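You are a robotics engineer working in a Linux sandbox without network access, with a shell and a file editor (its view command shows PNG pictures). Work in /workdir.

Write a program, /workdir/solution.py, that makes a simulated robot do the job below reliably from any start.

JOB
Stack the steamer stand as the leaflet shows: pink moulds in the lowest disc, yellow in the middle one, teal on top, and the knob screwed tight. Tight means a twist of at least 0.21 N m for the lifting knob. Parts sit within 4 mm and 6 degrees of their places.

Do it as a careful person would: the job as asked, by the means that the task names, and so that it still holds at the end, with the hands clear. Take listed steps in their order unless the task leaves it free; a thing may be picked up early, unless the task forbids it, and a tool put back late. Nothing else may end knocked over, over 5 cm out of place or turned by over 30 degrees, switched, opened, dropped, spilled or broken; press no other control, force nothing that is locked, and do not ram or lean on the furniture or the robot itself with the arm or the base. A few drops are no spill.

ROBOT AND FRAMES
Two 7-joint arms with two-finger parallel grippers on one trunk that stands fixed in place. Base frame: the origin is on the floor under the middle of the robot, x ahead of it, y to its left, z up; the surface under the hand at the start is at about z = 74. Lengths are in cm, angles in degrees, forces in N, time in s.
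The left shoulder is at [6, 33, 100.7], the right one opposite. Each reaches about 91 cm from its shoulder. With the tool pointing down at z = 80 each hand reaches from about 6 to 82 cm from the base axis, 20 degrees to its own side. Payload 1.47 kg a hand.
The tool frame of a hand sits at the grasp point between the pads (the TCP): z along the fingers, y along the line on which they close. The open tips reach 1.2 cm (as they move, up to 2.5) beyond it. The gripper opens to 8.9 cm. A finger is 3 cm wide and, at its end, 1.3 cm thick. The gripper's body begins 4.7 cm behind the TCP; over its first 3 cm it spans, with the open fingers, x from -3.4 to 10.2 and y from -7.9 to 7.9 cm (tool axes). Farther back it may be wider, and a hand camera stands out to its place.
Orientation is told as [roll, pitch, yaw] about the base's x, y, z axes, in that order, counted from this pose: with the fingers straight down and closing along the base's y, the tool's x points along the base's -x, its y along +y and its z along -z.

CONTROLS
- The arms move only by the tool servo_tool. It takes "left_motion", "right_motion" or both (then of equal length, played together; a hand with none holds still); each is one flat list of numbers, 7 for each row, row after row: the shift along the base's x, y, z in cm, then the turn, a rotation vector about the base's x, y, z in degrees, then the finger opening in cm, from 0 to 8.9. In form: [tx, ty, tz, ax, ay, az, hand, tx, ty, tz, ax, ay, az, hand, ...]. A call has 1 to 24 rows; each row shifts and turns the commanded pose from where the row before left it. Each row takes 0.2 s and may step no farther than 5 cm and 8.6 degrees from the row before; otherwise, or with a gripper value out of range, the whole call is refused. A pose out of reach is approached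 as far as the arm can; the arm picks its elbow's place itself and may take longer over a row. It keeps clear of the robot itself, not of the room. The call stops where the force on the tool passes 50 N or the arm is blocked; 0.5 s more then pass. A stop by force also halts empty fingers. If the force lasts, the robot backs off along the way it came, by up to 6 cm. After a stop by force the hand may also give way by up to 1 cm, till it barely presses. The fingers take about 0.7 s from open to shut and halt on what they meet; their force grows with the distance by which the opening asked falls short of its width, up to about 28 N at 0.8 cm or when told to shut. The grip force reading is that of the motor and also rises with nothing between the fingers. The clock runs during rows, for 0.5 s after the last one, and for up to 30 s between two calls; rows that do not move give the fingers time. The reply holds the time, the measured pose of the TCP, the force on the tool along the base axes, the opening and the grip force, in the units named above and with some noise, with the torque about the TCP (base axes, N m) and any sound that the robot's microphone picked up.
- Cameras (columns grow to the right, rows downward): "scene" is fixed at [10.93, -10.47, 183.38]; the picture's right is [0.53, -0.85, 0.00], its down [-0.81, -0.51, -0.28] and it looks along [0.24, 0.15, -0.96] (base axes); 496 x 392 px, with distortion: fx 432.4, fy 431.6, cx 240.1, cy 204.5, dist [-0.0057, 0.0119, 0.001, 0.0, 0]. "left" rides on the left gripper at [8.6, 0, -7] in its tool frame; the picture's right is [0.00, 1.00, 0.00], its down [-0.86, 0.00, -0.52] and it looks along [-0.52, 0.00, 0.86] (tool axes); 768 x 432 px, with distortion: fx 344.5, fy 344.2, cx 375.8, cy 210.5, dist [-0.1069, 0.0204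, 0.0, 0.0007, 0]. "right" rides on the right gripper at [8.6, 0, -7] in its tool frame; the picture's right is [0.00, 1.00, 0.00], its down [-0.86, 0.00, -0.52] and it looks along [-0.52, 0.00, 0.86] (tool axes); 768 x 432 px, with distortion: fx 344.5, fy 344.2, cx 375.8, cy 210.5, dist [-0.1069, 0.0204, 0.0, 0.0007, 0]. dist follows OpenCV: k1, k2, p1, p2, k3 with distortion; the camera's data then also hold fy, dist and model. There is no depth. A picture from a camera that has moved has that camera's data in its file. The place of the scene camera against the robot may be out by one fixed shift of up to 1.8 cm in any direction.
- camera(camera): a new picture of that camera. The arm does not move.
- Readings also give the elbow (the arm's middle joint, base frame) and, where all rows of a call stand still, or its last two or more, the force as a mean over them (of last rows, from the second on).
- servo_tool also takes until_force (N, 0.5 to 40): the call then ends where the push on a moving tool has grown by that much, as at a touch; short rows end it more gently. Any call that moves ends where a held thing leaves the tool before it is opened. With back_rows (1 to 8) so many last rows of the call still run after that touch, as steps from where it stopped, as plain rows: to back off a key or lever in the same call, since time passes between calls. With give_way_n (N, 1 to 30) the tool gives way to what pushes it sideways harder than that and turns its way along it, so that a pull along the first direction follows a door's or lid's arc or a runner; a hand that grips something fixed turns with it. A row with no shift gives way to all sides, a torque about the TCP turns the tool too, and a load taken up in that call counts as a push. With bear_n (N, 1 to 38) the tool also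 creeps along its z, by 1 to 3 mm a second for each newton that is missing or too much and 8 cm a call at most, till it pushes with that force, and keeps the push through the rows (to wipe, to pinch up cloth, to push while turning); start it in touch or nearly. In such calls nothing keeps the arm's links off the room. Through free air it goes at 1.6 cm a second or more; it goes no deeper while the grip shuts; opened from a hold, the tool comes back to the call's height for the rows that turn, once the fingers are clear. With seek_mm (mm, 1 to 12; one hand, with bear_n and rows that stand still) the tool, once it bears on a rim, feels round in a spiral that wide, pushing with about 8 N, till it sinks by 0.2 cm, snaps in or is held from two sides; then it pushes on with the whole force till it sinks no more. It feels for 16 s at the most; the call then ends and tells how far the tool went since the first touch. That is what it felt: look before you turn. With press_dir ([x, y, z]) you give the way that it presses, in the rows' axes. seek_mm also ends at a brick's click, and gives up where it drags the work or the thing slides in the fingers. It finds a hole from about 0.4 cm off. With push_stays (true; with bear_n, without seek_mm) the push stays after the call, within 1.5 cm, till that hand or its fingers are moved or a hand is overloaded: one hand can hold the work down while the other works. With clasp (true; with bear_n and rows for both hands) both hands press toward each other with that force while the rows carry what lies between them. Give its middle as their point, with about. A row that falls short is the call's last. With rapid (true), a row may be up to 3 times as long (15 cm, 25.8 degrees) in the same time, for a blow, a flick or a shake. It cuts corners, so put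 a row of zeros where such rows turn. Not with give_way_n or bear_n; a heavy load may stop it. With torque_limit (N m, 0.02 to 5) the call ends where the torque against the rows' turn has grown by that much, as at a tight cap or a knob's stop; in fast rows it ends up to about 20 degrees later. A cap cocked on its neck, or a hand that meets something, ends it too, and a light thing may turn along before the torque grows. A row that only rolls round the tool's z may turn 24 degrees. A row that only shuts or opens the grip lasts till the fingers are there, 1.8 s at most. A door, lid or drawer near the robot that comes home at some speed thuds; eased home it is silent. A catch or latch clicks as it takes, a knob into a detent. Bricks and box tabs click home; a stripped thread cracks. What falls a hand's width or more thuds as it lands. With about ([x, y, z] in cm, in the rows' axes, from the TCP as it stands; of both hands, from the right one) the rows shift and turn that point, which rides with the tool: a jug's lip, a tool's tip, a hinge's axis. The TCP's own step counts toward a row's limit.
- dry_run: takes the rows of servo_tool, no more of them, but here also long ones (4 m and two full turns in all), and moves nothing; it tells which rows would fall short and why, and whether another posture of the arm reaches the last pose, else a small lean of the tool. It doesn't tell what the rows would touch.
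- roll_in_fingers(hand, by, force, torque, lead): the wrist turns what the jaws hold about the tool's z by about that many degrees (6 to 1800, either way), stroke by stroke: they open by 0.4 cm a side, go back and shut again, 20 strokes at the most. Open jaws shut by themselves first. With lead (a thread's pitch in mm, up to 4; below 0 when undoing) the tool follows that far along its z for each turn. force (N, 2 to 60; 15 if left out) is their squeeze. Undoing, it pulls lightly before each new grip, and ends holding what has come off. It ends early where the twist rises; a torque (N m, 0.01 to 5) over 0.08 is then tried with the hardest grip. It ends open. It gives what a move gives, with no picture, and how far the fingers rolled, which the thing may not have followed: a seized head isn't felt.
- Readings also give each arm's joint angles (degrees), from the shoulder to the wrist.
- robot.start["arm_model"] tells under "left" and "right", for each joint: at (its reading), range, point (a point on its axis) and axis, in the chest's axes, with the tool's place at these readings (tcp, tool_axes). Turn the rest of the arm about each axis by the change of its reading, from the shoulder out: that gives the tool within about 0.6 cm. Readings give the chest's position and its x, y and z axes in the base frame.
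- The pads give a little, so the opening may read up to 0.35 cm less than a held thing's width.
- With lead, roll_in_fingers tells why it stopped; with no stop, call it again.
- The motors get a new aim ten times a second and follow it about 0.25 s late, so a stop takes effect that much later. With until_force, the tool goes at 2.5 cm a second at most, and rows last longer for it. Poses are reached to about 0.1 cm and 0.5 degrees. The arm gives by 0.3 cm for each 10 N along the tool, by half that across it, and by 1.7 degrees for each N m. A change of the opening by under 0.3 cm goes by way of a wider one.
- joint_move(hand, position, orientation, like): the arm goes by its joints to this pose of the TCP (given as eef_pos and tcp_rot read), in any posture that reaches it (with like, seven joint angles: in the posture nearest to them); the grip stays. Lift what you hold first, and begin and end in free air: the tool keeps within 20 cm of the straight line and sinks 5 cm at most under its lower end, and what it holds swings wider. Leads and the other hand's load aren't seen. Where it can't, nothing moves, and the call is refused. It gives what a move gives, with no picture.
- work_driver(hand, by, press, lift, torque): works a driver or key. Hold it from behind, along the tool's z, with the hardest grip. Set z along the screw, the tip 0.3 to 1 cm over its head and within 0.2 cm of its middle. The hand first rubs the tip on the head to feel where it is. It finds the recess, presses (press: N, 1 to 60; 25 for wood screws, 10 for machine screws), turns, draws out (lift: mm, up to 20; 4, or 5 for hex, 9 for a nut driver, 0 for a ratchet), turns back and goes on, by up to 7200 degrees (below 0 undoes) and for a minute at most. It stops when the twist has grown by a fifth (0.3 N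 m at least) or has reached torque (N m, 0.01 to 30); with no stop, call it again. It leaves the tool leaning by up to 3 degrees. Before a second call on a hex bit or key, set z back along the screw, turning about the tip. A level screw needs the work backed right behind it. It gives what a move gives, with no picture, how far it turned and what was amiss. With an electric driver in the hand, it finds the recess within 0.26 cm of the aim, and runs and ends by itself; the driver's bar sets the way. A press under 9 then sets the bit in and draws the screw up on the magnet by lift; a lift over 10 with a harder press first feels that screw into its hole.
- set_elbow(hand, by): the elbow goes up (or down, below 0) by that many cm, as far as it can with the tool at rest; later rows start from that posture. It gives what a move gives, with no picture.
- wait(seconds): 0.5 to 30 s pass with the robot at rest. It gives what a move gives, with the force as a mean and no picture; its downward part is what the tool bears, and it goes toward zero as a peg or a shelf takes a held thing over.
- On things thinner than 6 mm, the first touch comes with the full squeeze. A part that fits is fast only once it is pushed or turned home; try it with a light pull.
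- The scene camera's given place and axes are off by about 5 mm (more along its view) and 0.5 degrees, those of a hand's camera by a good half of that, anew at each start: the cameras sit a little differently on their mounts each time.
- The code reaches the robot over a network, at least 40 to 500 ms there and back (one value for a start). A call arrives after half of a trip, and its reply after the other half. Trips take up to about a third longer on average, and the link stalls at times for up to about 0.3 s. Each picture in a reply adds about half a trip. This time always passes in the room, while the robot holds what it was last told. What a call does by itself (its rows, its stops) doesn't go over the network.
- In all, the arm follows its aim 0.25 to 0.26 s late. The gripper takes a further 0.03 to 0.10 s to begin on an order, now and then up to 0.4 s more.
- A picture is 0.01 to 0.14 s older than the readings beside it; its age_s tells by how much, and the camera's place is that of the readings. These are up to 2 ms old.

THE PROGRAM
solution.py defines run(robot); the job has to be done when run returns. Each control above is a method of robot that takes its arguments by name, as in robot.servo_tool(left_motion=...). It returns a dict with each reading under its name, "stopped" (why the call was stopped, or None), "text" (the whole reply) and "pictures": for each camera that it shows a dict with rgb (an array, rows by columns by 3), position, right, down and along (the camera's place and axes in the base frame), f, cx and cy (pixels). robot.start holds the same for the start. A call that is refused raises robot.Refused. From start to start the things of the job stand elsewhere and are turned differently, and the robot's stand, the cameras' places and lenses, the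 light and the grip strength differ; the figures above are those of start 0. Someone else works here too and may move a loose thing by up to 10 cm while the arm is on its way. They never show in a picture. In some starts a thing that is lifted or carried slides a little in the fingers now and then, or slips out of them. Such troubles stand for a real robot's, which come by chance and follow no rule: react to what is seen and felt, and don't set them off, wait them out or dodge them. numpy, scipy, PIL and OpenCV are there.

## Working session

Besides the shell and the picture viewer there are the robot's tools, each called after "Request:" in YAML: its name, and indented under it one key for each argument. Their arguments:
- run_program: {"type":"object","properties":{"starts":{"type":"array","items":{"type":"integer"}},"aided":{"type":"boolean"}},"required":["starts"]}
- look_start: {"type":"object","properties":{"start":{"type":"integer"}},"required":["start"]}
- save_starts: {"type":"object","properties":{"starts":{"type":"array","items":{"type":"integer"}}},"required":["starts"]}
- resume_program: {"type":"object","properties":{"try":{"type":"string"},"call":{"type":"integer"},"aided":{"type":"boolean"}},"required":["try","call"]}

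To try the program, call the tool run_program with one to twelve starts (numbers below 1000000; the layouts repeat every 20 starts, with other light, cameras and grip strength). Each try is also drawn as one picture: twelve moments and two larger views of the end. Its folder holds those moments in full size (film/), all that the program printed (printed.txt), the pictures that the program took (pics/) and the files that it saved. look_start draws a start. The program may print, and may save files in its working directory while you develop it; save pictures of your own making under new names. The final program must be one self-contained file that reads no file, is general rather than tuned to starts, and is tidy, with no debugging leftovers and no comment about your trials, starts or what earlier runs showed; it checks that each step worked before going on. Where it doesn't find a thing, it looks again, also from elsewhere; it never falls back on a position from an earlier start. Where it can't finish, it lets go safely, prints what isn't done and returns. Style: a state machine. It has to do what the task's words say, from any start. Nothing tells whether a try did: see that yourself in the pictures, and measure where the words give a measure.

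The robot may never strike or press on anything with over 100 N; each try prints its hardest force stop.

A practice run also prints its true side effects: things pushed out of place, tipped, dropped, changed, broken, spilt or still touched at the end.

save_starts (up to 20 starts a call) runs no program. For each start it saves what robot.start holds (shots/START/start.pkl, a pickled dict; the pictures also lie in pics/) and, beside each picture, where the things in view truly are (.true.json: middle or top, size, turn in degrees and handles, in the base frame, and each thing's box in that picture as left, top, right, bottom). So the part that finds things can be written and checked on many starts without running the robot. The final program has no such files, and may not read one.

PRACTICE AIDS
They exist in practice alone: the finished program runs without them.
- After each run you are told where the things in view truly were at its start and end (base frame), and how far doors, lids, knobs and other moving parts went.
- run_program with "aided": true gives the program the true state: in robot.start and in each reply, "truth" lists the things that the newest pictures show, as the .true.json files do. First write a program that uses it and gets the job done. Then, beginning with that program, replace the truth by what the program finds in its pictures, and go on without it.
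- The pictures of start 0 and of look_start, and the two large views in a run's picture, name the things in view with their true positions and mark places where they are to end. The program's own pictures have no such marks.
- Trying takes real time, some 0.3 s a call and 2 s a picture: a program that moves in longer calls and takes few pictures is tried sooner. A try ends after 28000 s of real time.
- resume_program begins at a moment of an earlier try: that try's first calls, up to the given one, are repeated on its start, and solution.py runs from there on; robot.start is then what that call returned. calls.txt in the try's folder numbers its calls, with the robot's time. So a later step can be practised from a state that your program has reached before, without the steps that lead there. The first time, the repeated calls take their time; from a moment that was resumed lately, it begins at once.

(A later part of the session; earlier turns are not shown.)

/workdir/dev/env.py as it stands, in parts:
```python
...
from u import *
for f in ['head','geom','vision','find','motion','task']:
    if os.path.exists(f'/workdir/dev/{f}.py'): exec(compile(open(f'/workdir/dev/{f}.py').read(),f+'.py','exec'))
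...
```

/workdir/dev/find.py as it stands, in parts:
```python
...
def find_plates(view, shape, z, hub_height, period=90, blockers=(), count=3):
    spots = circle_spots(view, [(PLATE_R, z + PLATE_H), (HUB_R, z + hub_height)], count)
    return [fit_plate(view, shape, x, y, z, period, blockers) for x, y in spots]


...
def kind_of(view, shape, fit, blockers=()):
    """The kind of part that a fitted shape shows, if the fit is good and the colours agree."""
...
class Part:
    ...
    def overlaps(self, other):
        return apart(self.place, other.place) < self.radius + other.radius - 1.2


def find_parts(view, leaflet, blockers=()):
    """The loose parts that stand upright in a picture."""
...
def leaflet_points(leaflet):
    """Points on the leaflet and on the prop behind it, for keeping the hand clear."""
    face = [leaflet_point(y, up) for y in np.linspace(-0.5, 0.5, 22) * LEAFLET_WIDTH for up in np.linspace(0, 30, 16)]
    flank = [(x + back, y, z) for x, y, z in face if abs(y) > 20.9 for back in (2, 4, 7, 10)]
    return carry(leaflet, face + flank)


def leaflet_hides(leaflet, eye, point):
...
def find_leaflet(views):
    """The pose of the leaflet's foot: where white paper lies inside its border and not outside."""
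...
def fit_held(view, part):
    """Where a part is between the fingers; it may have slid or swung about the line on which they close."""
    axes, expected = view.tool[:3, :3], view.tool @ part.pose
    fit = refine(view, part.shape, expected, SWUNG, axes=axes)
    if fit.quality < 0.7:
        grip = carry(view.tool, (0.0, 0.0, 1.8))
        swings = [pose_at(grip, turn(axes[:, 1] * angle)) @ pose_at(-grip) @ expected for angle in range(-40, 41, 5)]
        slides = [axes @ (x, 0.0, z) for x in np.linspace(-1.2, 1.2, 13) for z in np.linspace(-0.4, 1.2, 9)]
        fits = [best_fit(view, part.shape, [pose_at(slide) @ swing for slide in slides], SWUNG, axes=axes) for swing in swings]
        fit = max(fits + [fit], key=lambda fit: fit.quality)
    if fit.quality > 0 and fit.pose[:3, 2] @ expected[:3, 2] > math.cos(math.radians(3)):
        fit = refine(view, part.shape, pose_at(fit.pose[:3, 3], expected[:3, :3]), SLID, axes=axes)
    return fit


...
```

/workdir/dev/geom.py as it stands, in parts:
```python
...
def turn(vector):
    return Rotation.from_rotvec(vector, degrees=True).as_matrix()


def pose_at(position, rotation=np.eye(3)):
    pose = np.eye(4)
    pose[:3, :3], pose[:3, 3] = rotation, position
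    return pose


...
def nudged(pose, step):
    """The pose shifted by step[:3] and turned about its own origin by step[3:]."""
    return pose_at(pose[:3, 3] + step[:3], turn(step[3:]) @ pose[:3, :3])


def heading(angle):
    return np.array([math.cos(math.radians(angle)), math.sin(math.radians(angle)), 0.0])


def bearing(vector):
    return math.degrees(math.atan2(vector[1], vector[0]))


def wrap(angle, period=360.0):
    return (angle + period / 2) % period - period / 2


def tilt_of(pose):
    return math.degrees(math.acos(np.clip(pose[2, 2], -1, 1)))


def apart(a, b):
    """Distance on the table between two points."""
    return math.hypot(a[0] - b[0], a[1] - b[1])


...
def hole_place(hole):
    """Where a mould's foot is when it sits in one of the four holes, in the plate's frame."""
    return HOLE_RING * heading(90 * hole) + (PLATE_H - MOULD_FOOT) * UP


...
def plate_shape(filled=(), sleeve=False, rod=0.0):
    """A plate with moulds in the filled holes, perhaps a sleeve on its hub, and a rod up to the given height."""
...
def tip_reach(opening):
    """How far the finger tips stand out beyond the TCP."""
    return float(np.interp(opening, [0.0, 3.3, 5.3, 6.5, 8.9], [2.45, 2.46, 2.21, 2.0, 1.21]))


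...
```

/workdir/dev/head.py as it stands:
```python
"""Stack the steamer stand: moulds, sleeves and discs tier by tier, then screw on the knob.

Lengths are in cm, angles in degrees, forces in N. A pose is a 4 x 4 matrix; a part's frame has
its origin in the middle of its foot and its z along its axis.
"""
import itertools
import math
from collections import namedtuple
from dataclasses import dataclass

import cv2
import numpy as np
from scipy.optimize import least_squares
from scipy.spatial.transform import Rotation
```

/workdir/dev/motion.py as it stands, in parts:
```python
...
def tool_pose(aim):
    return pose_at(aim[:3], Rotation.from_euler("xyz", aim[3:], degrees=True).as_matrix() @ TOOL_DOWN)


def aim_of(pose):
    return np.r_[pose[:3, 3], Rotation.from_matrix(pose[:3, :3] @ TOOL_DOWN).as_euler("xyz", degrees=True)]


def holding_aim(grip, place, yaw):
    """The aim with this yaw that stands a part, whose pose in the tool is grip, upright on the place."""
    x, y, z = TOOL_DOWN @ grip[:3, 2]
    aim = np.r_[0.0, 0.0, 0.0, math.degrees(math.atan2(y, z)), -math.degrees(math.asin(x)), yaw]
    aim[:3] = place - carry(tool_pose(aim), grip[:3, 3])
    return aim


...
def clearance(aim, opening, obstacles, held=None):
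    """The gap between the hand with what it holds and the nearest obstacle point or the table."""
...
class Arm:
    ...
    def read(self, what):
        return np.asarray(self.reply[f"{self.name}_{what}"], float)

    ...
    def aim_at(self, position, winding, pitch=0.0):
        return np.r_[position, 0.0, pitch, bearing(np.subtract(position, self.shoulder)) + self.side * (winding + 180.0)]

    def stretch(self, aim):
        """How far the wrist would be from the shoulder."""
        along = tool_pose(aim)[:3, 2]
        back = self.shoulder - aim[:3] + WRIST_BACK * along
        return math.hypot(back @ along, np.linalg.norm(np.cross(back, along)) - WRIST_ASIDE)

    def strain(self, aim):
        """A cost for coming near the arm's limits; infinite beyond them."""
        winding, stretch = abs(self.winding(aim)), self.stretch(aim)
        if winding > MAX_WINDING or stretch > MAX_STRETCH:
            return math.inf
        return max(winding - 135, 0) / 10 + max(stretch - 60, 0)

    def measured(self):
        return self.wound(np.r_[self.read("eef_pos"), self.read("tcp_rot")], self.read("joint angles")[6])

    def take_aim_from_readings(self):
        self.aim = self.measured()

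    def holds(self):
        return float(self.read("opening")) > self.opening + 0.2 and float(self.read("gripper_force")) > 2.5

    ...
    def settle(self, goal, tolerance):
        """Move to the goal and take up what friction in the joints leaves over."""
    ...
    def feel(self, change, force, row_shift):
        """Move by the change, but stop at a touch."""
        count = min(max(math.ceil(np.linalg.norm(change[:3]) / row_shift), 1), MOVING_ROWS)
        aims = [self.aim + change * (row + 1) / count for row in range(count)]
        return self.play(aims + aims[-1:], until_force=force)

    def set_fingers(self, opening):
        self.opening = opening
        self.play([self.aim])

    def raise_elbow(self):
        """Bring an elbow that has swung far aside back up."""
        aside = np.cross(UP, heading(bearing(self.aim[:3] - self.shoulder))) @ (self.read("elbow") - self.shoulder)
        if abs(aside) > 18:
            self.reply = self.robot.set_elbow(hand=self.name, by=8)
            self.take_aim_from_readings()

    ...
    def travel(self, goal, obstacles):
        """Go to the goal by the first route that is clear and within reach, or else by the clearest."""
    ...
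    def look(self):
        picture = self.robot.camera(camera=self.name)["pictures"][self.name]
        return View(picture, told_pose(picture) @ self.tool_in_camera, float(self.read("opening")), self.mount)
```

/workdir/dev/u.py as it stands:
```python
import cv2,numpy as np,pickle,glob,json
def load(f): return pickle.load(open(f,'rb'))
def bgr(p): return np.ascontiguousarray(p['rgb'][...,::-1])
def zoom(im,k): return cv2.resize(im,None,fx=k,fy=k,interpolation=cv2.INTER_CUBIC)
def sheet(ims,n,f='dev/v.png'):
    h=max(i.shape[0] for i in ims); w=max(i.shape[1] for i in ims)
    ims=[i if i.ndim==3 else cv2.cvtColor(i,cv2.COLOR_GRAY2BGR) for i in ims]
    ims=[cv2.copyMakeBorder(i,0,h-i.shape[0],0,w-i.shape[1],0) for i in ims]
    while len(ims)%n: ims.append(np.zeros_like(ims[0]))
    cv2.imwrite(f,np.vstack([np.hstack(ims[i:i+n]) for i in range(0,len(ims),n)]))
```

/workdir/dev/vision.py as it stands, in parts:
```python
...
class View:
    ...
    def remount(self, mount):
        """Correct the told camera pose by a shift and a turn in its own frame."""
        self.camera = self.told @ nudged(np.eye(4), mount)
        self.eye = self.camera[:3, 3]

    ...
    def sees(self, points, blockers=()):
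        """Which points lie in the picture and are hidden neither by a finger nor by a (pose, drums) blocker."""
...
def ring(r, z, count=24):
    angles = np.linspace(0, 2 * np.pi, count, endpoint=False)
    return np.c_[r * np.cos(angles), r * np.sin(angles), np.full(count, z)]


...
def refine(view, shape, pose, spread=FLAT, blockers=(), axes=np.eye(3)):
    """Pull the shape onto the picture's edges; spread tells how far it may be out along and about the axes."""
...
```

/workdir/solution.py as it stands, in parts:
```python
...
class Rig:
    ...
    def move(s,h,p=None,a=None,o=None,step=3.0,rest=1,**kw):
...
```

View /workdir/dev/v.png

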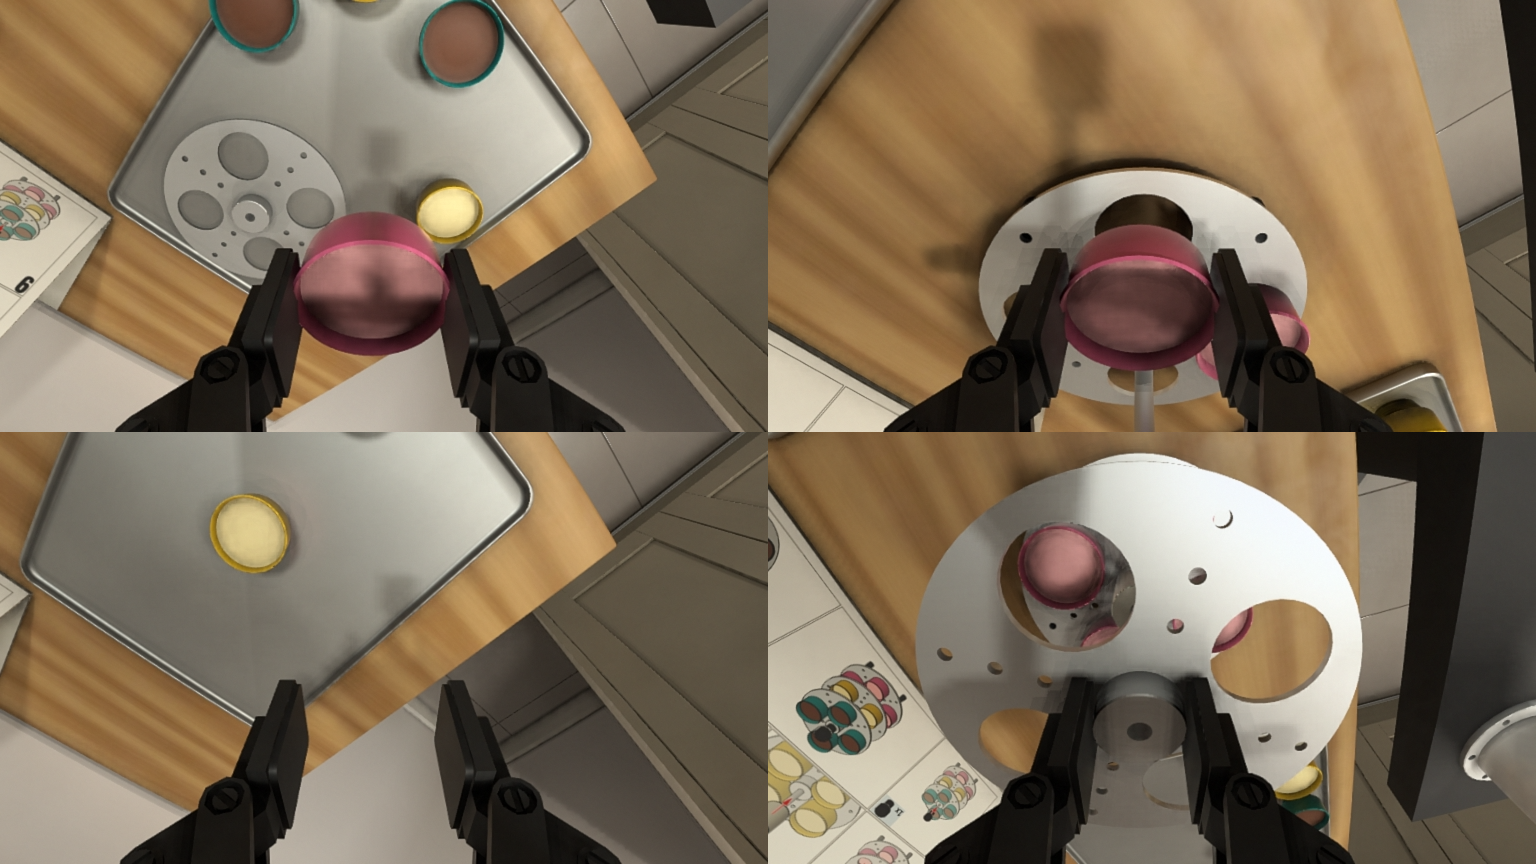

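```bash
cd /workdir && ls runs/004_start0/pics | head -8; df -h /workdir | tail -1
sed -i 's/for z in np.linspace(-0.4, 1.2, 9)\]/for z in np.linspace(-1.2, 1.2, 13)]/' dev/find.py
sed -i 's/^from dataclasses import dataclass/from dataclasses import dataclass\nfrom enum import Enum, auto/; s/^from scipy.optimize import least_squares/from scipy.optimize import least_squares, linear_sum_assignment/' dev/head.py
cat > dev/plan.py <<'E'
# ---------------------------------------------------------------- the stack

PLATE_Z = TABLE_Z + LEG_H
ROD_TOP = PLATE_Z + ROD_H
ANY_YAW = tuple(range(0, 360, 15))
Target = namedtuple("Target", "place yaws hole on_stack")


class Stack:
    """The stand and what is on it so far. Tier 0 is the stand's own plate."""

    def __init__(self, pose):
        self.centre, self.turns = pose[:2, 3], [bearing(pose[:3, 0])]
        self.filled, self.sleeves = [set()], 0

    @property
    def top(self):
        return len(self.turns) - 1

    def pose(self, tier):
        return pose_at((*self.centre, PLATE_Z + tier * TIER_H), turn(self.turns[tier] * UP))

    def shape(self, tier):
        return plate_shape(self.filled[tier], self.sleeves > tier, ROD_H - tier * TIER_H)

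    def blockers(self, lowest=0):
        return [(self.pose(tier), self.shape(tier).solids) for tier in range(lowest, self.top + 1)]

    def points(self, rod=True):
        """Points on the stack, for keeping the hand clear."""
        parts = [Part("disc", self.pose(tier)) for tier in range(self.top + 1)]
        parts += [Part("pink", self.pose(self.top) @ pose_at(hole_place(hole))) for hole in self.filled[-1]]
        heights = np.arange(ROD_TOP, PLATE_Z, -1.0) if rod else []
        return np.vstack([part.points() for part in parts] + [ring(ROD_R, z, 6) + (*self.centre, 0) for z in heights])

    def needs(self):
        """The kind of part that the leaflet asks for next."""
        if len(self.filled[-1]) < 4:
            return COLOURS[self.top]
        if self.top == len(COLOURS) - 1:
            return "knob"
        return "disc" if self.sleeves > self.top else "sleeve"

    def proper_turn(self, tier):
        """Each disc is turned an eighth against the plate below it."""
        return self.turns[0] + 45.0 * tier

    def misturn(self, tier):
        return wrap(self.turns[tier] - self.proper_turn(tier), 90)

    def target(self, hole=None):
        """Where the next part's foot belongs, and the yaws of the tool that suit it."""
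        plate = self.pose(self.top)
        if hole is None:
            return Target(carry(plate, UP * (TIER_H if self.sleeves > self.top else HUB_H)), ANY_YAW, None, True)
        outward = self.turns[-1] + 90 * hole
        return Target(carry(plate, hole_place(hole)), (outward, outward + 180), hole, True)

    def targets(self):
        return [self.target(hole) for hole in range(4) if hole not in self.filled[-1]] or [self.target()]

    def add(self, part, hole):
        if part.kind == "disc":
            self.turns.append(bearing(part.pose[:3, 0]))
            self.filled.append(set())
        elif part.kind == "sleeve":
            self.sleeves += 1
        elif hole is not None:
            self.filled[-1].add(hole)

    def locate(self, view, blockers=()):
        """Measure the top tier anew; if it has been moved, the tiers below have gone with it."""
        shape, pose = self.shape(self.top), self.pose(self.top)
        steps = itertools.product((-0.4, -0.2, 0.0, 0.2, 0.4), (-0.4, -0.2, 0.0, 0.2, 0.4), range(-8, 9, 2))
        fit = best_fit(view, shape, [nudged(pose, (x, y, 0, 0, 0, yaw)) for x, y, yaw in steps], SEATED, blockers)
        if fit.quality < 0.6:
            hub = TIER_H if self.sleeves > self.top else HUB_H
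            found = [refine(view, shape, pose_at((*other.pose[:2, 3], pose[2, 3]), other.pose[:3, :3]), SEATED, blockers)
                     for other in find_plates(view, shape, pose[2, 3], hub, 360, blockers)]
            fit = max(found + [fit], key=lambda fit: fit.quality)
        if fit.quality < 0.5 or fit.share < 0.2:
            return False
        turned = wrap(bearing(fit.pose[:3, 0]) - self.turns[-1])
        for tier in range(self.top + 1) if apart(fit.pose[:2, 3], self.centre) > 1 else [self.top]:
            self.turns[tier] += turned
        self.centre = fit.pose[:2, 3]
        return True


# ---------------------------------------------------------------- choosing grasps

# The width between the pads and the opening that squeezes it; then, above the part's foot,
# the middle of the pads' contact, the finger tips, and the lowest that a tip's corner may come.
Hold = namedtuple("Hold", "width squeeze middle tips lowest leans")
LEANS = (0, -10, 10, -20, 20, 30, 40, 50)
HOLDS = {"sleeve": Hold(3.3, 2.5, 2.3, 1.6, 1.0, LEANS), "knob": Hold(3.1, 2.3, 2.3, 1.5, 1.0, LEANS),
         "disc": Hold(3.3, 2.5, 1.05, 0.55, 0.5, LEANS[:5]),
         **{colour: Hold(5.3, 4.55, 2.55, 1.9, 1.5, LEANS[:6]) for colour in COLOURS}}
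PLAY = 1.5
HOVER = 6.5
Choice = namedtuple("Choice", "cost aim")
NO_CHOICE = Choice(math.inf, None)


def nominal_grip(kind, lean):
    """The pose in the tool frame of a part that is gripped with the tool leaning by so much."""
    hold, slope = HOLDS[kind], math.radians(lean)
    beyond = min(hold.middle - hold.tips, (hold.middle - hold.lowest - 1.5 * abs(math.sin(slope))) / math.cos(slope))
    tool = tool_pose([0, 0, hold.middle, 0, lean, 0])
    return np.linalg.inv(tool @ pose_at((0, 0, beyond - tip_reach(hold.width))))


def backed(aim, distance):
    return aim - distance * np.r_[tool_pose(aim)[:3, 2], 0, 0, 0]


def raised_to(aim, z):
    return aim + RAISE * max(z - aim[2], 0)


def best_of(arm, kind, aims, way_in, obstacles, near_yaw):
    """The aim, each with its way in, that keeps best within reach and clear of the obstacles."""
    best = NO_CHOICE
    for aim in map(arm.wound, aims):
        cost = max(arm.strain(aim), arm.strain(way_in(aim))) + 0.006 * abs(aim[5] - near_yaw)
        if cost < best.cost:
            gap = min(clearance(at, HOLDS[kind].width + PLAY, obstacles) for at in (aim, way_in(aim)))
            cost += 3 * max(1.5 - gap, 0) ** 2 + 0.3 * max(3 - gap, 0) if gap > 0.1 else math.inf
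        if cost < best.cost:
            best = Choice(cost, aim)
    return best


def best_pick(arm, part, lean, obstacles, near_yaw):
    tool = np.linalg.inv(nominal_grip(part.kind, lean))
    aims = [aim_of(part.pose @ pose_at((0, 0, 0), turn(UP * (yaw - bearing(part.pose[:3, 0])))) @ tool) for yaw in ANY_YAW]
    return best_of(arm, part.kind, aims, lambda aim: backed(aim, HOVER), obstacles, near_yaw)


def above_rod(aim, centre):
    """The aim, raised if need be so that the palm stays off the top of the rod."""
    tool = tool_pose(aim)
    depth = carry(np.linalg.inv(tool), (*centre, ROD_TOP))[2]
    return aim + RAISE * max(-PALM + 0.45 - depth, 0) / -tool[2, 2]


def best_place(arm, held, target, obstacles, near_yaw):
    aims = [holding_aim(held.pose, target.place, yaw) for yaw in target.yaws]
    if target.on_stack and target.hole is None:
        aims = [above_rod(aim, target.place[:2]) for aim in aims]
    return best_of(arm, held.kind, aims, lambda aim: raised_to(aim, TRAVEL_Z), obstacles, near_yaw)
E
cat > dev/task.py <<'E'
# ---------------------------------------------------------------- the job

KNOB_TORQUE, KNOB_PITCH_MM = 0.3, 1.0
PATIENCE = 90
Errand = namedtuple("Errand", "cost arm part lean target pick")
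NO_ERRAND = Errand(math.inf, None, None, 0, None, None)


class State(Enum):
    SURVEY = auto()
    FIND_STAND = auto()
    CALIBRATE = auto()
    PLAN = auto()
    SEARCH = auto()
    APPROACH = auto()
    GRASP = auto()
    CARRY = auto()
    AIM = auto()
    SEAT = auto()
    THREAD = auto()
    SET_DOWN = auto()
    RELEASE = auto()
    CHECK = auto()
    TURN_DISC = auto()
    LOST = auto()
    SCREW = auto()
    GIVE_UP = auto()
    CLEAR = auto()
    END = auto()


class Job:
    """The state machine. Each state is the method of its name and returns the next state."""

    def __init__(self, robot):
        self.robot = robot
        self.arms = [Arm(robot, "left", 1), Arm(robot, "right", -1)]
        self.arm = self.arms[0]
        self.uncalibrated = list(self.arms)
        self.survey_views, self.parts, self.vacated = [], [], []
        self.leaflet = self.stack = self.errand = self.target = self.goal = self.part = None
        self.searched, self.patience = 0, PATIENCE

    def run(self):
        state = State.SURVEY
        while state is not State.END:
            self.patience -= 1
            if self.patience == 0:
                state = State.GIVE_UP
            try:
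                state = getattr(self, state.name.lower())()
            except self.robot.Refused as refusal:
                print(f"{state.name}: the robot refused a call: {refusal}")
                state = {State.GIVE_UP: State.CLEAR, State.CLEAR: State.END}.get(state, State.GIVE_UP)

    # ------------------------------------------------------------ what is where

    def obstacles(self, without=None, rod=True):
        clouds = [part.points() for part in self.parts if part is not without]
        clouds += [leaflet_points(self.leaflet)] if self.leaflet is not None else []
        clouds += [self.stack.points(rod)] if self.stack else []
        return np.vstack(clouds + [np.zeros((0, 3))])

    def note_parts(self, view, blockers=()):
        """Bring the list of loose parts up to date with a picture."""
        blockers = [*blockers, *self.stack.blockers()]

        def gone(part):
            in_sight = view.sees(part.points(), blockers).mean() > 0.9 and np.linalg.norm(part.place - view.eye) < 36
            if not in_sight or leaflet_hides(self.leaflet, view.eye, part.place):
                return False
            return kind_of(view, part.shape, refine(view, part.shape, part.pose, FLAT, blockers), blockers) != part.kind

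        self.parts = [part for part in self.parts if not gone(part)]
        for part in find_parts(view, self.leaflet, blockers):
            rivals = [old for old in self.parts if old.overlaps(part)]
            on_stand = apart(part.place, self.stack.centre) < PLATE_R + part.radius - 2.5
            if not on_stand and (part.kind == "disc" or all(old.kind != "disc" for old in rivals)):
                self.parts = [old for old in self.parts if old not in rivals] + [part]

    def go(self, arm, goal, without=None):
        """Send a hand somewhere, with the other one out of its way."""
        for other in self.arms:
            if other is not arm and apart(other.aim, goal) < 42 or other is not arm and other.aim[1] * other.side < 20:
                self.park(other)
        self.arm = arm
        return arm.travel(goal, self.obstacles(without))

    def park(self, arm):
        place = np.r_[arm.shoulder[:2] + (28.0, 6.0 * arm.side), TRAVEL_Z + 3]
        return arm.travel(arm.aim_at(place, np.clip(arm.winding(arm.aim), -140, 140)), self.obstacles())

    def lookout(self, arm, point, winding):
        """An aim high over the point, or as near to that as the arm reaches."""
        away = np.subtract(point[:2], arm.shoulder[:2])
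        place = arm.shoulder[:2] + away * min(1.0, 63.0 / np.linalg.norm(away))
        return arm.aim_at((*place, TRAVEL_Z + 1), winding)

    # ------------------------------------------------------------ getting to know the table

    def survey(self):
        for arm in self.arms:
            for ahead, aside, z, pitch in ((28.0, 3.0, 104.0, 0.0), (48.0, 5.0, 100.0, -10.0)):
                goal = arm.aim_at(np.r_[arm.shoulder[:2] + (ahead, aside * arm.side), z], -155.0, pitch)
                if arm.move(goal):
                    arm.raise_elbow()
                self.survey_views.append((arm, arm.look()))
            arm.move(arm.aim_at(np.r_[arm.shoulder[:2] + (28.0, 6.0 * arm.side), 100.0], -140.0))
        self.leaflet = find_leaflet([view for _, view in self.survey_views])
        return State.FIND_STAND if self.leaflet is not None else State.GIVE_UP

    def sight_stand(self, view):
        """The best fit of the bare stand in a picture."""
        fits = [fit for fit in find_plates(view, plate_shape(rod=ROD_H), PLATE_Z, HUB_H)
                if fit.pose[2, 3] > PLATE_Z - 0.9 and fit.quality > 0.6 and fit.share > 0.3]
        return max(fits, key=lambda fit: fit.quality, default=None)

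    def find_stand(self):
        """Look for the stand from several places round where it is likely to be."""
        arm = self.arm
        middle = self.stack.centre if self.stack else carry(self.leaflet, (-24.0, 0.0, 0.0))[:2]
        for (x, y), winding in itertools.product(((0, 0), (-4, 12), (-4, -12), (-12, 0)), (-140, 0, 140)):
            if not self.go(arm, self.lookout(arm, middle + (x, y), winding) + 3 * RAISE):
                continue
            view = arm.look()
            if self.stack is None and (fit := self.sight_stand(view)):
                self.stack = Stack(fit.pose)
            if self.stack and self.stack.locate(view, self.held_blockers(view)):
                return State.CALIBRATE if self.uncalibrated else State.CARRY if arm.held else State.PLAN
        return State.GIVE_UP

    def calibrate(self):
        """Find how a camera sits on its hand, from pictures of the stand taken from four sides."""
        arm, sightings = self.uncalibrated[0], []
        for winding in (-135, -45, 45, 135):
            if self.go(arm, self.lookout(arm, self.stack.centre, winding)):
                view = arm.look()
                if fit := self.sight_stand(view):
                    sightings.append((view, fit))
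                    self.stack = Stack(fit.pose)
        if len(sightings) < 3:
            return State.FIND_STAND
        mount, misfit = fit_mount(sightings, self.stack.shape(0))
        if misfit > 1.0:
            return State.CALIBRATE
        arm.mount = mount
        self.stack.locate(sightings[-1][0])
        self.survey_views += [(arm, view) for view, _ in sightings]
        self.uncalibrated.remove(arm)
        if self.uncalibrated:
            return State.CALIBRATE
        for arm, view in self.survey_views:
            view.remount(arm.mount)
        self.leaflet = find_leaflet([view for _, view in self.survey_views[:4]])
        for _, view in self.survey_views[::-1]:
            self.note_parts(view)
        return State.PLAN

    def search(self):
        """Look over the table from the next of many places."""
        spots = list(itertools.product((-140, 140, 0), ((30, 0), (55, 8), (42, -22), (40, 20), (62, 0)), self.arms))
        winding, (ahead, aside), arm = spots[self.searched % len(spots)]
        self.searched += 1
        if self.go(arm, self.lookout(arm, arm.shoulder[:2] + (ahead, aside * arm.side), winding) + 4 * RAISE):
            self.note_parts(arm.look())
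        return State.PLAN

    # ------------------------------------------------------------ choosing what to do next

    def best_errand(self, part, target):
        """The cheapest way for either hand to take the part to the target."""
        best, around_pick = NO_ERRAND, self.obstacles(part)
        around_place = self.obstacles(part, rod=target.hole is not None or not target.on_stack)
        leans = (0,) if part.kind == "knob" and target.on_stack else HOLDS[part.kind].leans
        for lean, arm in itertools.product(leans, self.arms):
            cost = 0.05 * abs(lean) + 0.5 * (arm is not self.arm) + 0.2 * max(-arm.side * (part.place[1] - self.stack.centre[1]), 0)
            if cost < best.cost and apart(part.place, arm.shoulder) < 72 + 0.45 * abs(lean):
                held = Part(part.kind, nominal_grip(part.kind, lean))
                place = best_place(arm, held, target, around_place, arm.aim_at(target.place, 0)[5])
                if cost + place.cost < best.cost:
                    pick = best_pick(arm, part, lean, around_pick, place.aim[5])
                    if cost + place.cost + pick.cost < best.cost:
                        best = Errand(cost + place.cost + pick.cost, arm, part, lean, target, pick.aim)
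        return best

    def free_spots(self, kind, without=None):
        """Places that a part at least as large has left and that are still free."""
        radius = KINDS[kind].radius
        return [Target(old.place, ANY_YAW, None, False) for old in self.vacated
                if old.radius > radius - 0.2 and apart(old.place, self.stack.centre) > PLATE_R + radius + 1
                and all(apart(old.place, part.place) > part.radius + radius + 0.5 for part in self.parts if part is not without)]

    def direct_errand(self, parts):
        """Share the parts out among the targets, and begin so that the disc stays in balance."""
        targets, filled = self.stack.targets(), self.stack.filled[-1]
        errands = [[self.best_errand(part, target) for target in targets] for part in parts]
        rows, columns = linear_sum_assignment([[min(errand.cost, 1e3) for errand in row] for row in errands])

        def urgency(errand):
            balances = errand.target is not None and errand.target.hole is not None and (errand.target.hole + 2) % 4 in filled
            return errand.cost - 100 * balances

        return min((errands[row][column] for row, column in zip(rows, columns)), key=urgency)

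    def relay_errand(self, parts):
        """Take a part that no hand can bring to the stack to a free spot from which one can."""
        best = NO_ERRAND
        for part in parts:
            for spot in self.free_spots(part.kind, part):
                onward = min(self.best_errand(Part(part.kind, pose_at(spot.place)), target).cost for target in self.stack.targets())
                if onward < best.cost:
                    errand = self.best_errand(part, spot)
                    best = min(best, errand._replace(cost=errand.cost + onward), key=lambda errand: errand.cost)
        return best

    def plan(self):
        parts = [part for part in self.parts if part.kind == self.stack.needs()]
        if not parts:
            return State.SEARCH
        self.errand = self.direct_errand(parts)
        if self.errand.cost > 12:
            self.errand = min(self.errand, self.relay_errand(parts), key=lambda errand: errand.cost)
        return State.APPROACH if self.errand.cost < math.inf else State.SEARCH

    # ------------------------------------------------------------ picking up

    def approach(self):
        """Hover over the part and see exactly where it is now."""
        arm, part = self.errand.arm, self.errand.part
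        arm.opening = HOLDS[part.kind].width + PLAY
        if not self.go(arm, backed(self.errand.pick, HOVER)):
            return State.PLAN
        before = list(self.parts)
        self.note_parts(arm.look())
        seen = [new for new in self.parts if new not in before and new.kind == part.kind and apart(new.place, part.place) < 2]
        if not seen:
            print(f"The {part.kind} part is not where it was seen; looking for it again.")
            self.parts = [other for other in self.parts if other is not part]
            return State.PLAN
        self.part = seen[0]
        return State.GRASP

    def grasp(self):
        arm, part, lean = self.arm, self.part, self.errand.lean
        aim = best_pick(arm, part, lean, self.obstacles(part), arm.aim[5]).aim
        if aim is None or abs(aim[5] - arm.aim[5]) > 50:
            return State.PLAN
        near = backed(aim, 2.2)
        reached = (arm.move(backed(aim, HOVER)) and arm.settle(near, 0.12) and arm.feel(aim - near, 5.0, 0.5))
        if reached:
            arm.set_fingers(HOLDS[part.kind].squeeze)
        if not (reached and arm.holds() and abs(arm.read("opening") - HOLDS[part.kind].width) < 0.6):
            print(f"No good grip on the {part.kind} part; trying again.")
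            arm.set_fingers(HOLDS[part.kind].width + PLAY)
            arm.move(backed(arm.aim, HOVER))
            return State.PLAN
        arm.held = Part(part.kind, np.linalg.inv(tool_pose(arm.measured())) @ part.pose)
        self.parts.remove(part)
        self.vacated.append(part)
        self.target = self.errand.target
        arm.move(arm.aim + 3.5 * RAISE, row_shift=1.5)
        return State.CARRY

    # ------------------------------------------------------------ carrying and putting down

    def held_blockers(self, view):
        held = self.arm.held
        return [Part(held.kind, view.tool @ held.pose).blocker] if held else []

    def see_held(self, view):
        fit = fit_held(view, self.arm.held)
        if fit.quality > 0.5:
            self.arm.held.pose = np.linalg.inv(view.tool) @ fit.pose
        return fit.quality > 0.5

    def goal_for(self, target):
        """The best aim for putting the held part on the target."""
        arm, held = self.arm, self.arm.held
        if held.kind == "disc" and target.on_stack:
            turned = bearing((tool_pose(holding_aim(held.pose, target.place, 0)) @ held.pose)[:3, 0])
            target = target._replace(yaws=[self.stack.proper_turn(self.stack.top + 1) - turned + 90 * k for k in range(4)])
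        obstacles = self.obstacles(rod=target.hole is not None or not target.on_stack)
        choice = best_place(arm, held, target, obstacles, arm.aim[5])
        if held.kind == "knob" and target.on_stack and (np.abs(held.pose[:2, 3]).max() > 0.4 or held.pose[2, 2] > -0.997):
            return NO_CHOICE
        return choice

    def choose_goal(self):
        """Keep to the target if the held part can be put there; else take another hole or a free spot."""
        planned = self.stack.target(self.target.hole) if self.target.on_stack else self.target
        spots = self.free_spots(self.arm.held.kind)
        if not planned.on_stack:
            groups = [spot for spot in spots if apart(spot.place, planned.place) < 0.1], spots
        else:
            groups = [planned], self.stack.targets(), spots
        for targets in groups:
            options = [(self.goal_for(target), target) for target in targets]
            choice, target = min(options, key=lambda option: option[0].cost, default=(NO_CHOICE, None))
            if choice.cost < math.inf:
                self.target, self.goal = target, choice.aim
                return True
        return False

    def carry(self):
        arm = self.arm
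        if not arm.holds():
            return State.LOST
        if not self.choose_goal():
            return State.GIVE_UP
        above = raised_to(self.goal, TRAVEL_Z)
        if arm.held.kind == "disc":
            beside = [above + np.r_[17.0 * heading(above[5] + side), 0, 0, 0] for side in (-90, 90)]
            above = min(beside, key=lambda aim: arm.stretch(aim) + 3 * max(abs(arm.winding(aim)) - 150, 0)
                        + 10 * max(3 - clearance(aim, arm.opening, self.obstacles(), arm.held), 0))
        return State.AIM if self.go(arm, above) and arm.holds() else State.CARRY

    def aim(self):
        """See the part in the fingers and its place in one picture."""
        arm, before = self.arm, self.goal
        view = arm.look()
        if not self.see_held(view):
            return State.LOST
        if not self.target.on_stack:
            self.note_parts(view, self.held_blockers(view))
        elif not self.stack.locate(view, self.held_blockers(view)):
            return State.FIND_STAND
        if not self.choose_goal() or apart(self.goal, before) > 2.5 or abs(self.goal[5] - before[5]) > 20:
            return State.CARRY
        return State.SET_DOWN if not self.target.on_stack else State.THREAD if self.target.hole is None else State.SEAT

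    def close_in(self, foot_z, tolerance):
        """Bring the held part's foot to this height over its place, look again and correct."""
        arm = self.arm

        def stop():
            foot = carry(tool_pose(self.goal), arm.held.place)
            return self.goal + RAISE * (foot_z - foot[2])

        if not (arm.move(raised_to(self.goal, arm.aim[2])) and arm.move(stop(), row_shift=3.0)):
            return False
        before, view = self.goal, arm.look()
        if not self.see_held(view):
            return False
        if arm.held.kind != "disc" and self.target.on_stack and not self.stack.locate(view, self.held_blockers(view)):
            return False
        if not self.choose_goal() or apart(self.goal, before) > 1.5 or np.abs(self.goal - before)[3:].max() > 10:
            return False
        return arm.settle(stop(), tolerance)

    def back_off(self, why):
        print(f"The {self.arm.held.kind} part {why}; lifting it and trying again.")
        self.arm.move(raised_to(self.arm.aim, TRAVEL_Z), row_shift=2.0)
        return State.CARRY

    def height_left(self):
        return self.arm.measured()[2] - self.goal[2]

    def swing(self, angle):
        """Turn the hand about the rod, and with it the top disc."""
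        arm, centre = self.arm, np.r_[self.stack.centre, 0.0]
        arm.move(np.r_[centre + turn(angle * UP) @ (arm.aim[:3] - centre), arm.aim[3:5], arm.aim[5] + angle])
        self.stack.turns[-1] += angle

    def seat(self):
        """Lower a mould into its hole."""
        if not self.close_in(self.target.place[2] + 2.4, 0.1):
            return self.back_off("is not over its hole")
        self.arm.feel(-RAISE * (self.height_left() - 0.08), 4.0, 0.35)
        if self.height_left() > 0.45 or not self.arm.holds():
            return self.back_off("did not go into its hole")
        if abs(self.stack.misturn(self.stack.top)) > 1.5:
            self.swing(-np.clip(self.stack.misturn(self.stack.top), -8, 8))
        return State.RELEASE

    def thread(self):
        """Lower a sleeve, a disc or the knob onto the rod."""
        arm = self.arm
        if not self.close_in(ROD_TOP + 0.7, 0.06):
            return self.back_off("is not over the rod")
        arm.feel(-RAISE * min(2.0, self.height_left()), 4.0, 0.15)
        entered = ROD_TOP - carry(tool_pose(arm.measured()), arm.held.place)[2]
        if entered < (0.28 if arm.held.kind == "knob" else 0.6) or not arm.holds():
            return self.back_off("missed the rod")
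        if arm.held.kind == "knob":
            return State.SCREW
        for _ in range(4):
            if self.height_left() > 0.25 and arm.holds():
                arm.feel(-RAISE * (self.height_left() - 0.08), 8.0, 0.4)
        return State.RELEASE if self.height_left() < 0.6 else self.back_off("jammed on the rod")

    def set_down(self):
        """Stand the part on a free spot, to be picked up anew."""
        if not self.close_in(self.target.place[2] + 1.5, 0.2):
            return self.back_off("is not over a free spot")
        self.arm.feel(-RAISE * (self.height_left() + 0.4), 2.5, 0.15)
        return State.RELEASE

    def release(self):
        arm = self.arm
        self.part = Part(arm.held.kind, tool_pose(arm.measured()) @ arm.held.pose)
        arm.held = None
        arm.set_fingers(HOLDS[self.part.kind].width + PLAY)
        arm.move(arm.aim + 2 * RAISE, row_shift=1.0)
        if self.target.on_stack:
            arm.move(raised_to(arm.aim, max(arm.aim[2] + 4.5, ROD_TOP + 3.5)))
            return State.CHECK
        self.parts.append(self.part)
        return State.PLAN

    def check(self):
        """See that the part sits in its place."""
        view, part, stack = self.arm.look(), self.part, self.stack
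        expected = pose_at(stack.target(self.target.hole).place, turn(bearing(part.pose[:3, 0]) * UP))
        shape = plate_shape(rod=ROD_TOP - expected[2, 3]) if part.kind == "disc" else part.shape
        blockers = stack.blockers(stack.top) if part.kind != "disc" else []
        steps = itertools.product((-0.3, 0.0, 0.3), (-0.3, 0.0, 0.3), (0.0, 0.3), range(-8, 9, 4))
        fit = best_fit(view, shape, [nudged(expected, (x, y, z, 0, 0, yaw)) for x, y, z, yaw in steps], LOOSE, blockers)
        self.part = Part(part.kind, fit.pose)
        if fit.quality < 0.45 or apart(fit.pose[:3, 3], expected[:3, 3]) > 0.6 or abs(fit.pose[2, 3] - expected[2, 3]) > 0.6 or tilt_of(fit.pose) > 7:
            print(f"The {part.kind} part does not sit in its place.")
            return State.GIVE_UP
        stack.add(self.part, self.target.hole)
        stack.locate(view)
        print(f"Placed: {part.kind}.")
        self.patience, self.searched = PATIENCE, 0
        return State.TURN_DISC

    def turn_disc(self):
        """If the top disc is out of line, turn it by the part that was just put on."""
        arm, stack, hold = self.arm, self.stack, HOLDS[self.part.kind]
        limit = 2.5 if len(stack.filled[-1]) == 4 else 5.0
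        if self.part.kind == "sleeve" or abs(stack.misturn(stack.top)) < limit:
            return State.PLAN
        above, place = arm.aim, stack.target(self.target.hole).place
        if self.target.hole is None:
            place = stack.pose(stack.top)[:3, 3]
        yaw = arm.aim[5] if self.target.hole is None else arm.aim[5] + wrap(bearing(place[:2] - stack.centre) - arm.aim[5], 180)
        aim = holding_aim(nominal_grip(self.part.kind, self.errand.lean), place, yaw) + 0.1 * RAISE
        if arm.move(raised_to(aim, above[2])) and arm.settle(aim + 2.2 * RAISE, 0.1) and arm.feel(-2.2 * RAISE, 4.0, 0.35):
            arm.set_fingers(hold.squeeze)
            self.swing(-np.clip(stack.misturn(stack.top), -10, 10))
            arm.set_fingers(hold.width + PLAY)
        arm.move(raised_to(arm.aim, above[2]), row_shift=2.0)
        return State.TURN_DISC if stack.locate(arm.look()) else State.FIND_STAND

    def lost(self):
        """The part has left the fingers: see where it has landed."""
        arm = self.arm
        print(f"The {arm.held.kind} part has slipped out; looking for it.")
        arm.held = None
        arm.set_fingers(WIDE_OPEN)
        arm.move(raised_to(arm.aim, TRAVEL_Z))
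        self.note_parts(arm.look())
        return State.PLAN

    # ------------------------------------------------------------ finishing

    def screw(self):
        arm = self.arm
        arm.held = None
        for _ in range(5):
            arm.reply = self.robot.roll_in_fingers(hand=arm.name, by=1800, force=15, torque=KNOB_TORQUE, lead=KNOB_PITCH_MM)
            arm.take_aim_from_readings()
            if arm.reply["stopped"]:
                break
        arm.set_fingers(HOLDS["knob"].width + PLAY)
        arm.move(arm.aim + 4 * RAISE, row_shift=1.5)
        arm.look()
        return State.CLEAR

    def give_up(self):
        print(f"Not done: stopped at the {self.stack.needs() if self.stack else 'stand'}.")
        return State.CLEAR

    def clear(self):
        for arm in self.arms:
            self.park(arm)
        return State.END


def run(robot):
    Job(robot).run()
E
cat > dev/debug.py <<'E'


# ---- debug only
import pickle, time
np.set_printoptions(precision=2, suppress=True, linewidth=200)
_META = []
_JOB = [None]
def _t(): return max(a.reply["time"] for a in _JOB[0].arms)
def _wrap_state(name):
    f = getattr(Job, name)
    def g(self):
        _JOB[0] = self; c = time.process_time(); n = len(_META)
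        print(f"[{_t():.0f}] {name.upper()}")
        r = f(self)
        if name == "plan" and self.errand and self.errand.arm and r is State.APPROACH:
            e = self.errand; print("   errand", e.arm.name, e.part.kind, e.part.place, "lean", e.lean, "cost %.1f" % e.cost, "hole", e.target.hole, e.target.place, "w %.0f" % e.arm.winding(e.pick), "cpu %.1f" % (time.process_time() - c))
        if name == "calibrate": print("   mounts", [a.mount for a in self.arms], [(p.kind, p.place[:2].round(0).tolist()) for p in self.parts], None if self.leaflet is None else self.leaflet[:2, 3])
        if name in ("check", "grasp"):
            p = self.part; print("   part", p.kind, p.place, "tilt %.1f" % tilt_of(p.pose), "q %.2f" % p.quality, "misturn %.1f" % self.stack.misturn(self.stack.top), "open", self.arm.read("opening"), self.arm.read("gripper_force"))
        if name in ("seat", "thread", "set_down"):
            a = self.arm; e = a.measured() - self.goal; print("   left", e, "F", a.read("force"), "j", a.read("joint angles").round(0), "w %.0f" % a.winding(a.aim))
        if r in (State.PLAN, State.SCREW):
            keep = {k: v for k, v in self.__dict__.items() if k in ("parts", "vacated", "leaflet")}
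            keep = {k: [(p.kind, p.pose) for p in v] if isinstance(v, list) else v for k, v in keep.items()}
            keep.update(stack=self.stack and dict(self.stack.__dict__), mounts=[a.mount for a in self.arms], aims=[a.aim for a in self.arms], time=_t())
            pickle.dump(keep, open("model_%04d.pkl" % _t(), "wb"))
        return r
    setattr(Job, name, g)
for _s in State:
    if _s is not State.END: _wrap_state(_s.name.lower())
_look = Arm.look
def _look2(self):
    v = _look(self); j = _JOB[0]
    _META.append(dict(hand=self.name, tool=v.tool, opening=v.opening, mount=self.mount.copy(), time=_t(), held=self.held and (self.held.kind, self.held.pose.copy()),
                      stack=j.stack and pickle.loads(pickle.dumps(j.stack.__dict__)), leaflet=j.leaflet))
    pickle.dump(_META, open("meta.pkl", "wb")); print("   pic", len(_META) - 1)
    return v
Arm.look = _look2
_play = Arm.play
def _play2(self, aims, **o):
    ok = _play(self, aims, **o); r = self.reply
    extra = [l for l in r["text"].split("\n") if not l.startswith(("left_", "right_", "chest", "time", "truth", "left joints", "right joints")) and l.strip()]
    if not ok or any("sound" in l or "heard" in l for l in extra): print("   !", self.name, self.measured(), "->", aims[-1], "F", self.read("force"), "o", self.read("opening"), "j", self.read("joint angles").round(0), " | ".join(extra)[:260])
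    return ok
Arm.play = _play2
_settle = Arm.settle
def _settle2(self, goal, tol):
    ok = _settle(self, goal, tol); print("   settle", (self.measured() - goal)); return ok
Arm.settle = _settle2
_elbow = Arm.raise_elbow
def _elbow2(self):
    r = self.reply; e = self.read("elbow"); _elbow(self)
    if r is not self.reply: print("   elbow", self.name, e, "->", self.read("elbow"), self.read("joint angles").round(0))
Arm.raise_elbow = _elbow2
_travel = Arm.travel
def _travel2(self, goal, obs):
    ok = _travel(self, goal, obs)
    if not ok: print("   travel failed", self.name, self.aim, goal)
    return ok
Arm.travel = _travel2
_best_fit = best_fit
_LAST = [None]
def best_fit(*a, **k):
    _LAST[0] = _best_fit(*a, **k); return _LAST[0]
_locate = Stack.locate
def _locate2(self, view, blockers=()):
    ok = _locate(self, view, blockers); f = refine(view, self.shape(self.top), self.pose(self.top), LOOSE, blockers)
    print("   stack", ok, self.centre, np.array(self.turns), "q %.2f sh %.2f" % (f.quality, f.share), "dz %.2f tilt %.1f" % (f.pose[2, 3] - self.pose(self.top)[2, 3], tilt_of(f.pose))); return ok
Stack.locate = _locate2
_fit_held = fit_held
def fit_held(view, part):
    f = _fit_held(view, part); p = np.linalg.inv(view.tool) @ f.pose
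    print("   held q %.2f" % f.quality, p[:3, 3], "d", p[:3, 3] - part.pose[:3, 3], "swing %.1f" % math.degrees(math.asin(p[0, 2]) - math.asin(part.pose[0, 2]))); return f
_fit_mount = fit_mount
def fit_mount(s, shape):
    r = _fit_mount(s, shape); print("   mount", len(s), r[0], "misfit %.2f" % r[1]); return r
_run = run
def run(robot):
    roll = robot.roll_in_fingers
    class R:
        def __getattr__(self, k): return getattr(robot, k)
        def roll_in_fingers(self, **k):
            r = roll(**k); print("   roll", " | ".join(l for l in r["text"].split("\n") if not l.startswith(("chest", "truth", "left_" if k["hand"] == "right" else "right_")))); return r
    _run(R())
E
cat > dev/build.sh <<'E'
#!/bin/bash
cd /workdir/dev
python3 - "$1" <<'P'
import sys
parts=[open(f+'.py').read().strip('\n') for f in ['head','geom','vision','find','motion','plan','task']]
s=parts[0]+'\n\n'+'\n\n\n'.join(parts[1:])+'\n'
if sys.argv[1]=='debug': s+=open('debug.py').read()
open('/workdir/solution.py','w').write(s)
P
cd /workdir && python3 -c "import solution" && wc -l solution.py
E
chmod +x dev/build.sh; sed -i "s/'motion','task'/'motion','plan','task'/" dev/env.py; dev/build.sh debug; python3 -m pyflakes solution.py 2>&1 | head
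```

```text
000_left.json
000_left.png
000_right.json
000_right.png
000_scene.json
000_scene.png
005_left.json
005_left.png
/dev/vda        252G  1.9G   80G   3% /
1488 solution.py
python3.13: No module named pyflakes
```

Request:
run_program:
  starts: [0]

```text
start 0: the program ran to its end; ended at 941 s after 464 calls; force stops 0; side effects: none; picture: runs/008_start0/film.png
truly, at the start (base frame, cm): steamer stand middle [41.5, 1.6, 81.0], turned -172.0 degrees; pink cake mould middle [32.6, 42.6, 76.0], turned -89.0 degrees; pink cake mould middle [40.9, 34.2, 76.0], turned -89.0 degrees; pink cake mould middle [33.3, -38.1, 76.0], turned -90.0 degrees; pink cake mould middle [41.5, -20.9, 76.0], turned -90.0 degrees; spacer sleeve middle [55.7, 5.7, 75.5], turned 166.0 degrees; steamer disc middle [53.5, 31.6, 75.2], turned -89.0 degrees; yellow cake mould middle [32.9, 25.4, 76.0], turned -89.0 degrees; yellow cake mould middle [40.8, 42.8, 76.0], turned -89.0 degrees; yellow cake mould middle [33.3, -29.5, 76.0], turned -90.0 degrees; yellow cake mould middle [41.5, -38.1, 76.0], turned -90.0 degrees; spacer sleeve middle [34.6, -48.8, 75.5], turned -134.0 degrees; steamer disc middle [54.0, -26.7, 75.2], turned -90.0 degrees; teal cake mould middle [32.2, 33.3, 76.0], turned -162.0 degrees; teal cake mould middle [39.8, 22.5, 76.0], turned 89.0 degrees; teal cake mould middle [33.0, -22.3, 76.0], turned -19.0 degrees
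truly, at the end (base frame, cm): steamer stand middle [41.5, 1.4, 81.0], turned -173.0 degrees; pink cake mould middle [38.5, -2.6, 76.7], turned -82.0 degrees; pink cake mould middle [44.7, 5.5, 76.7], turned -83.0 degrees; steamer disc middle [41.5, 1.4, 86.0], turned -84.0 degrees; yellow cake mould middle [42.2, -3.8, 81.3], turned -127.0 degrees; yellow cake mould middle [36.5, 0.7, 81.3], turned -142.0 degrees; yellow cake mould middle [40.9, 6.5, 81.3], turned -128.0 degrees; yellow cake mould middle [46.6, 2.1, 81.3], turned -142.0 degrees; steamer disc middle [41.5, 1.5, 81.4], turned -127.0 degrees; teal cake mould middle [37.6, 4.5, 85.9], turned -173.0 degrees; teal cake mould middle [45.5, -1.9, 85.9], turned 81.0 degrees; teal cake mould middle [38.4, -2.6, 85.9], turned -23.0 degrees; teal cake mould middle [44.7, 5.4, 85.9], turned -84.0 degrees; lifting knob middle [41.5, 1.4, 88.4], turned 92.0 degrees; sleeve tray middle [45.4, 34.3, 74.6], turned -89.0 degrees; knob tray middle [46.0, -29.5, 74.6], turned -90.0 degrees
8.   8. 116.  -1.  56.  -0.] stopped in row 9 (right hand): the force on the tool changed by as much as was asked; the commanded pose now lies on the row's line, as far along as the tool got
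The knob part missed the rod; lifting it and trying again.
   left [ 0.05 -0.17  3.23 -0.    0.    0.2 ] F [ 0.1  0.8 -0.7] j [ 36.   6.   8. 114.  -1.  59.  -0.] w -1
[768] CARRY
[769] AIM
   pic 88
   held q 0.71 [-0.   -0.01  3.83] d [ 0.01  0.   -0.  ] swing -0.0
   stack True [41.48  1.53] [52.83  8.33 52.28] q 0.65 sh 0.77 dz 0.05 tilt 0.8
[769] THREAD
   pic 89
   held q 0.71 [ 0.02 -0.01  3.8 ] d [ 0.02 -0.   -0.03] swing -0.0
   stack True [41.49  1.54] [52.83  8.33 52.31] q 0.63 sh 0.73 dz 0.05 tilt 0.8
   settle [ 0.03 -0.03  0.02 -0.1   0.   -0.3 ]
   ! right [  41.51    1.61   91.27    0.1     0.4  -135.3 ] -> [  41.49    1.64   90.57   -0.22    0.18 -134.76] F [ 2.7  2.9 -1.4] o 3.14 j [ 37.   8.   8. 117.  -1.  55.   1.] stopped in row 10 (right hand): the force on the tool changed by as much as was asked; the commanded pose now lies on the row's line, as far along as the tool got
   left [ 0.03  0.09  0.67 -0.    0.3  -0.3 ] F [ 2.7  2.9 -1.4] j [ 37.   8.   8. 117.  -1.  55.   1.] w -0
[776] SCREW
   roll time: 839.3 | right_eef_pos: [41.5, 1.41, 91.18] | right_tcp_rot: [0.3, 0.2, 74.7] | right_force: [0.5, -0.2, 0.6] | right_mean force: [-0.12, 0.08, -0.02] | right_wrist_torque: [0.01, 0.02, -0.01] | right_opening: 4.75 | right_gripper_force: 0.1 | right_joint angles: [35.8, 8.3, 8.6, 116.4, -1.3, 55.8, 150.3] | right_elbow: [13.16, -27.05, 129.01] | fingers rolled: 1050.0 | strokes: 7
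   roll time: 900.2 | right_eef_pos: [41.47, 1.46, 91.06] | right_tcp_rot: [-0.3, -0.1, 74.8] | right_force: [0.5, -0.5, -0.6] | right_mean force: [0.08, 0.0, -0.09] | right_wrist_torque: [0.0, 0.0, -0.03] | right_opening: 4.74 | right_gripper_force: 0.0 | right_joint angles: [33.9, 8.0, 10.7, 117.1, -2.1, 54.7, 151.0] | right_elbow: [13.06, -26.96, 128.93] | fingers rolled: 900.0 | strokes: 6
   roll time: 934.3 | right_eef_pos: [41.45, 1.41, 91.05] | right_tcp_rot: [0.5, -0.5, -103.6] | right_force: [-0.1, 0.4, -0.8] | right_mean force: [-0.11, 0.08, 0.05] | right_wrist_torque: [0.0, 0.02, -0.01] | right_opening: 4.68 | right_gripper_force: 0.1 | right_joint angles: [21.7, 8.9, 23.7, 116.7, -5.2, 55.5, -28.2] | right_elbow: [13.68, -27.75, 129.01] | fingers rolled: 208.0 | strokes: 4 | stopped: the twist at the wrist rose to the torque asked for
   pic 90
[938] CLEAR
```

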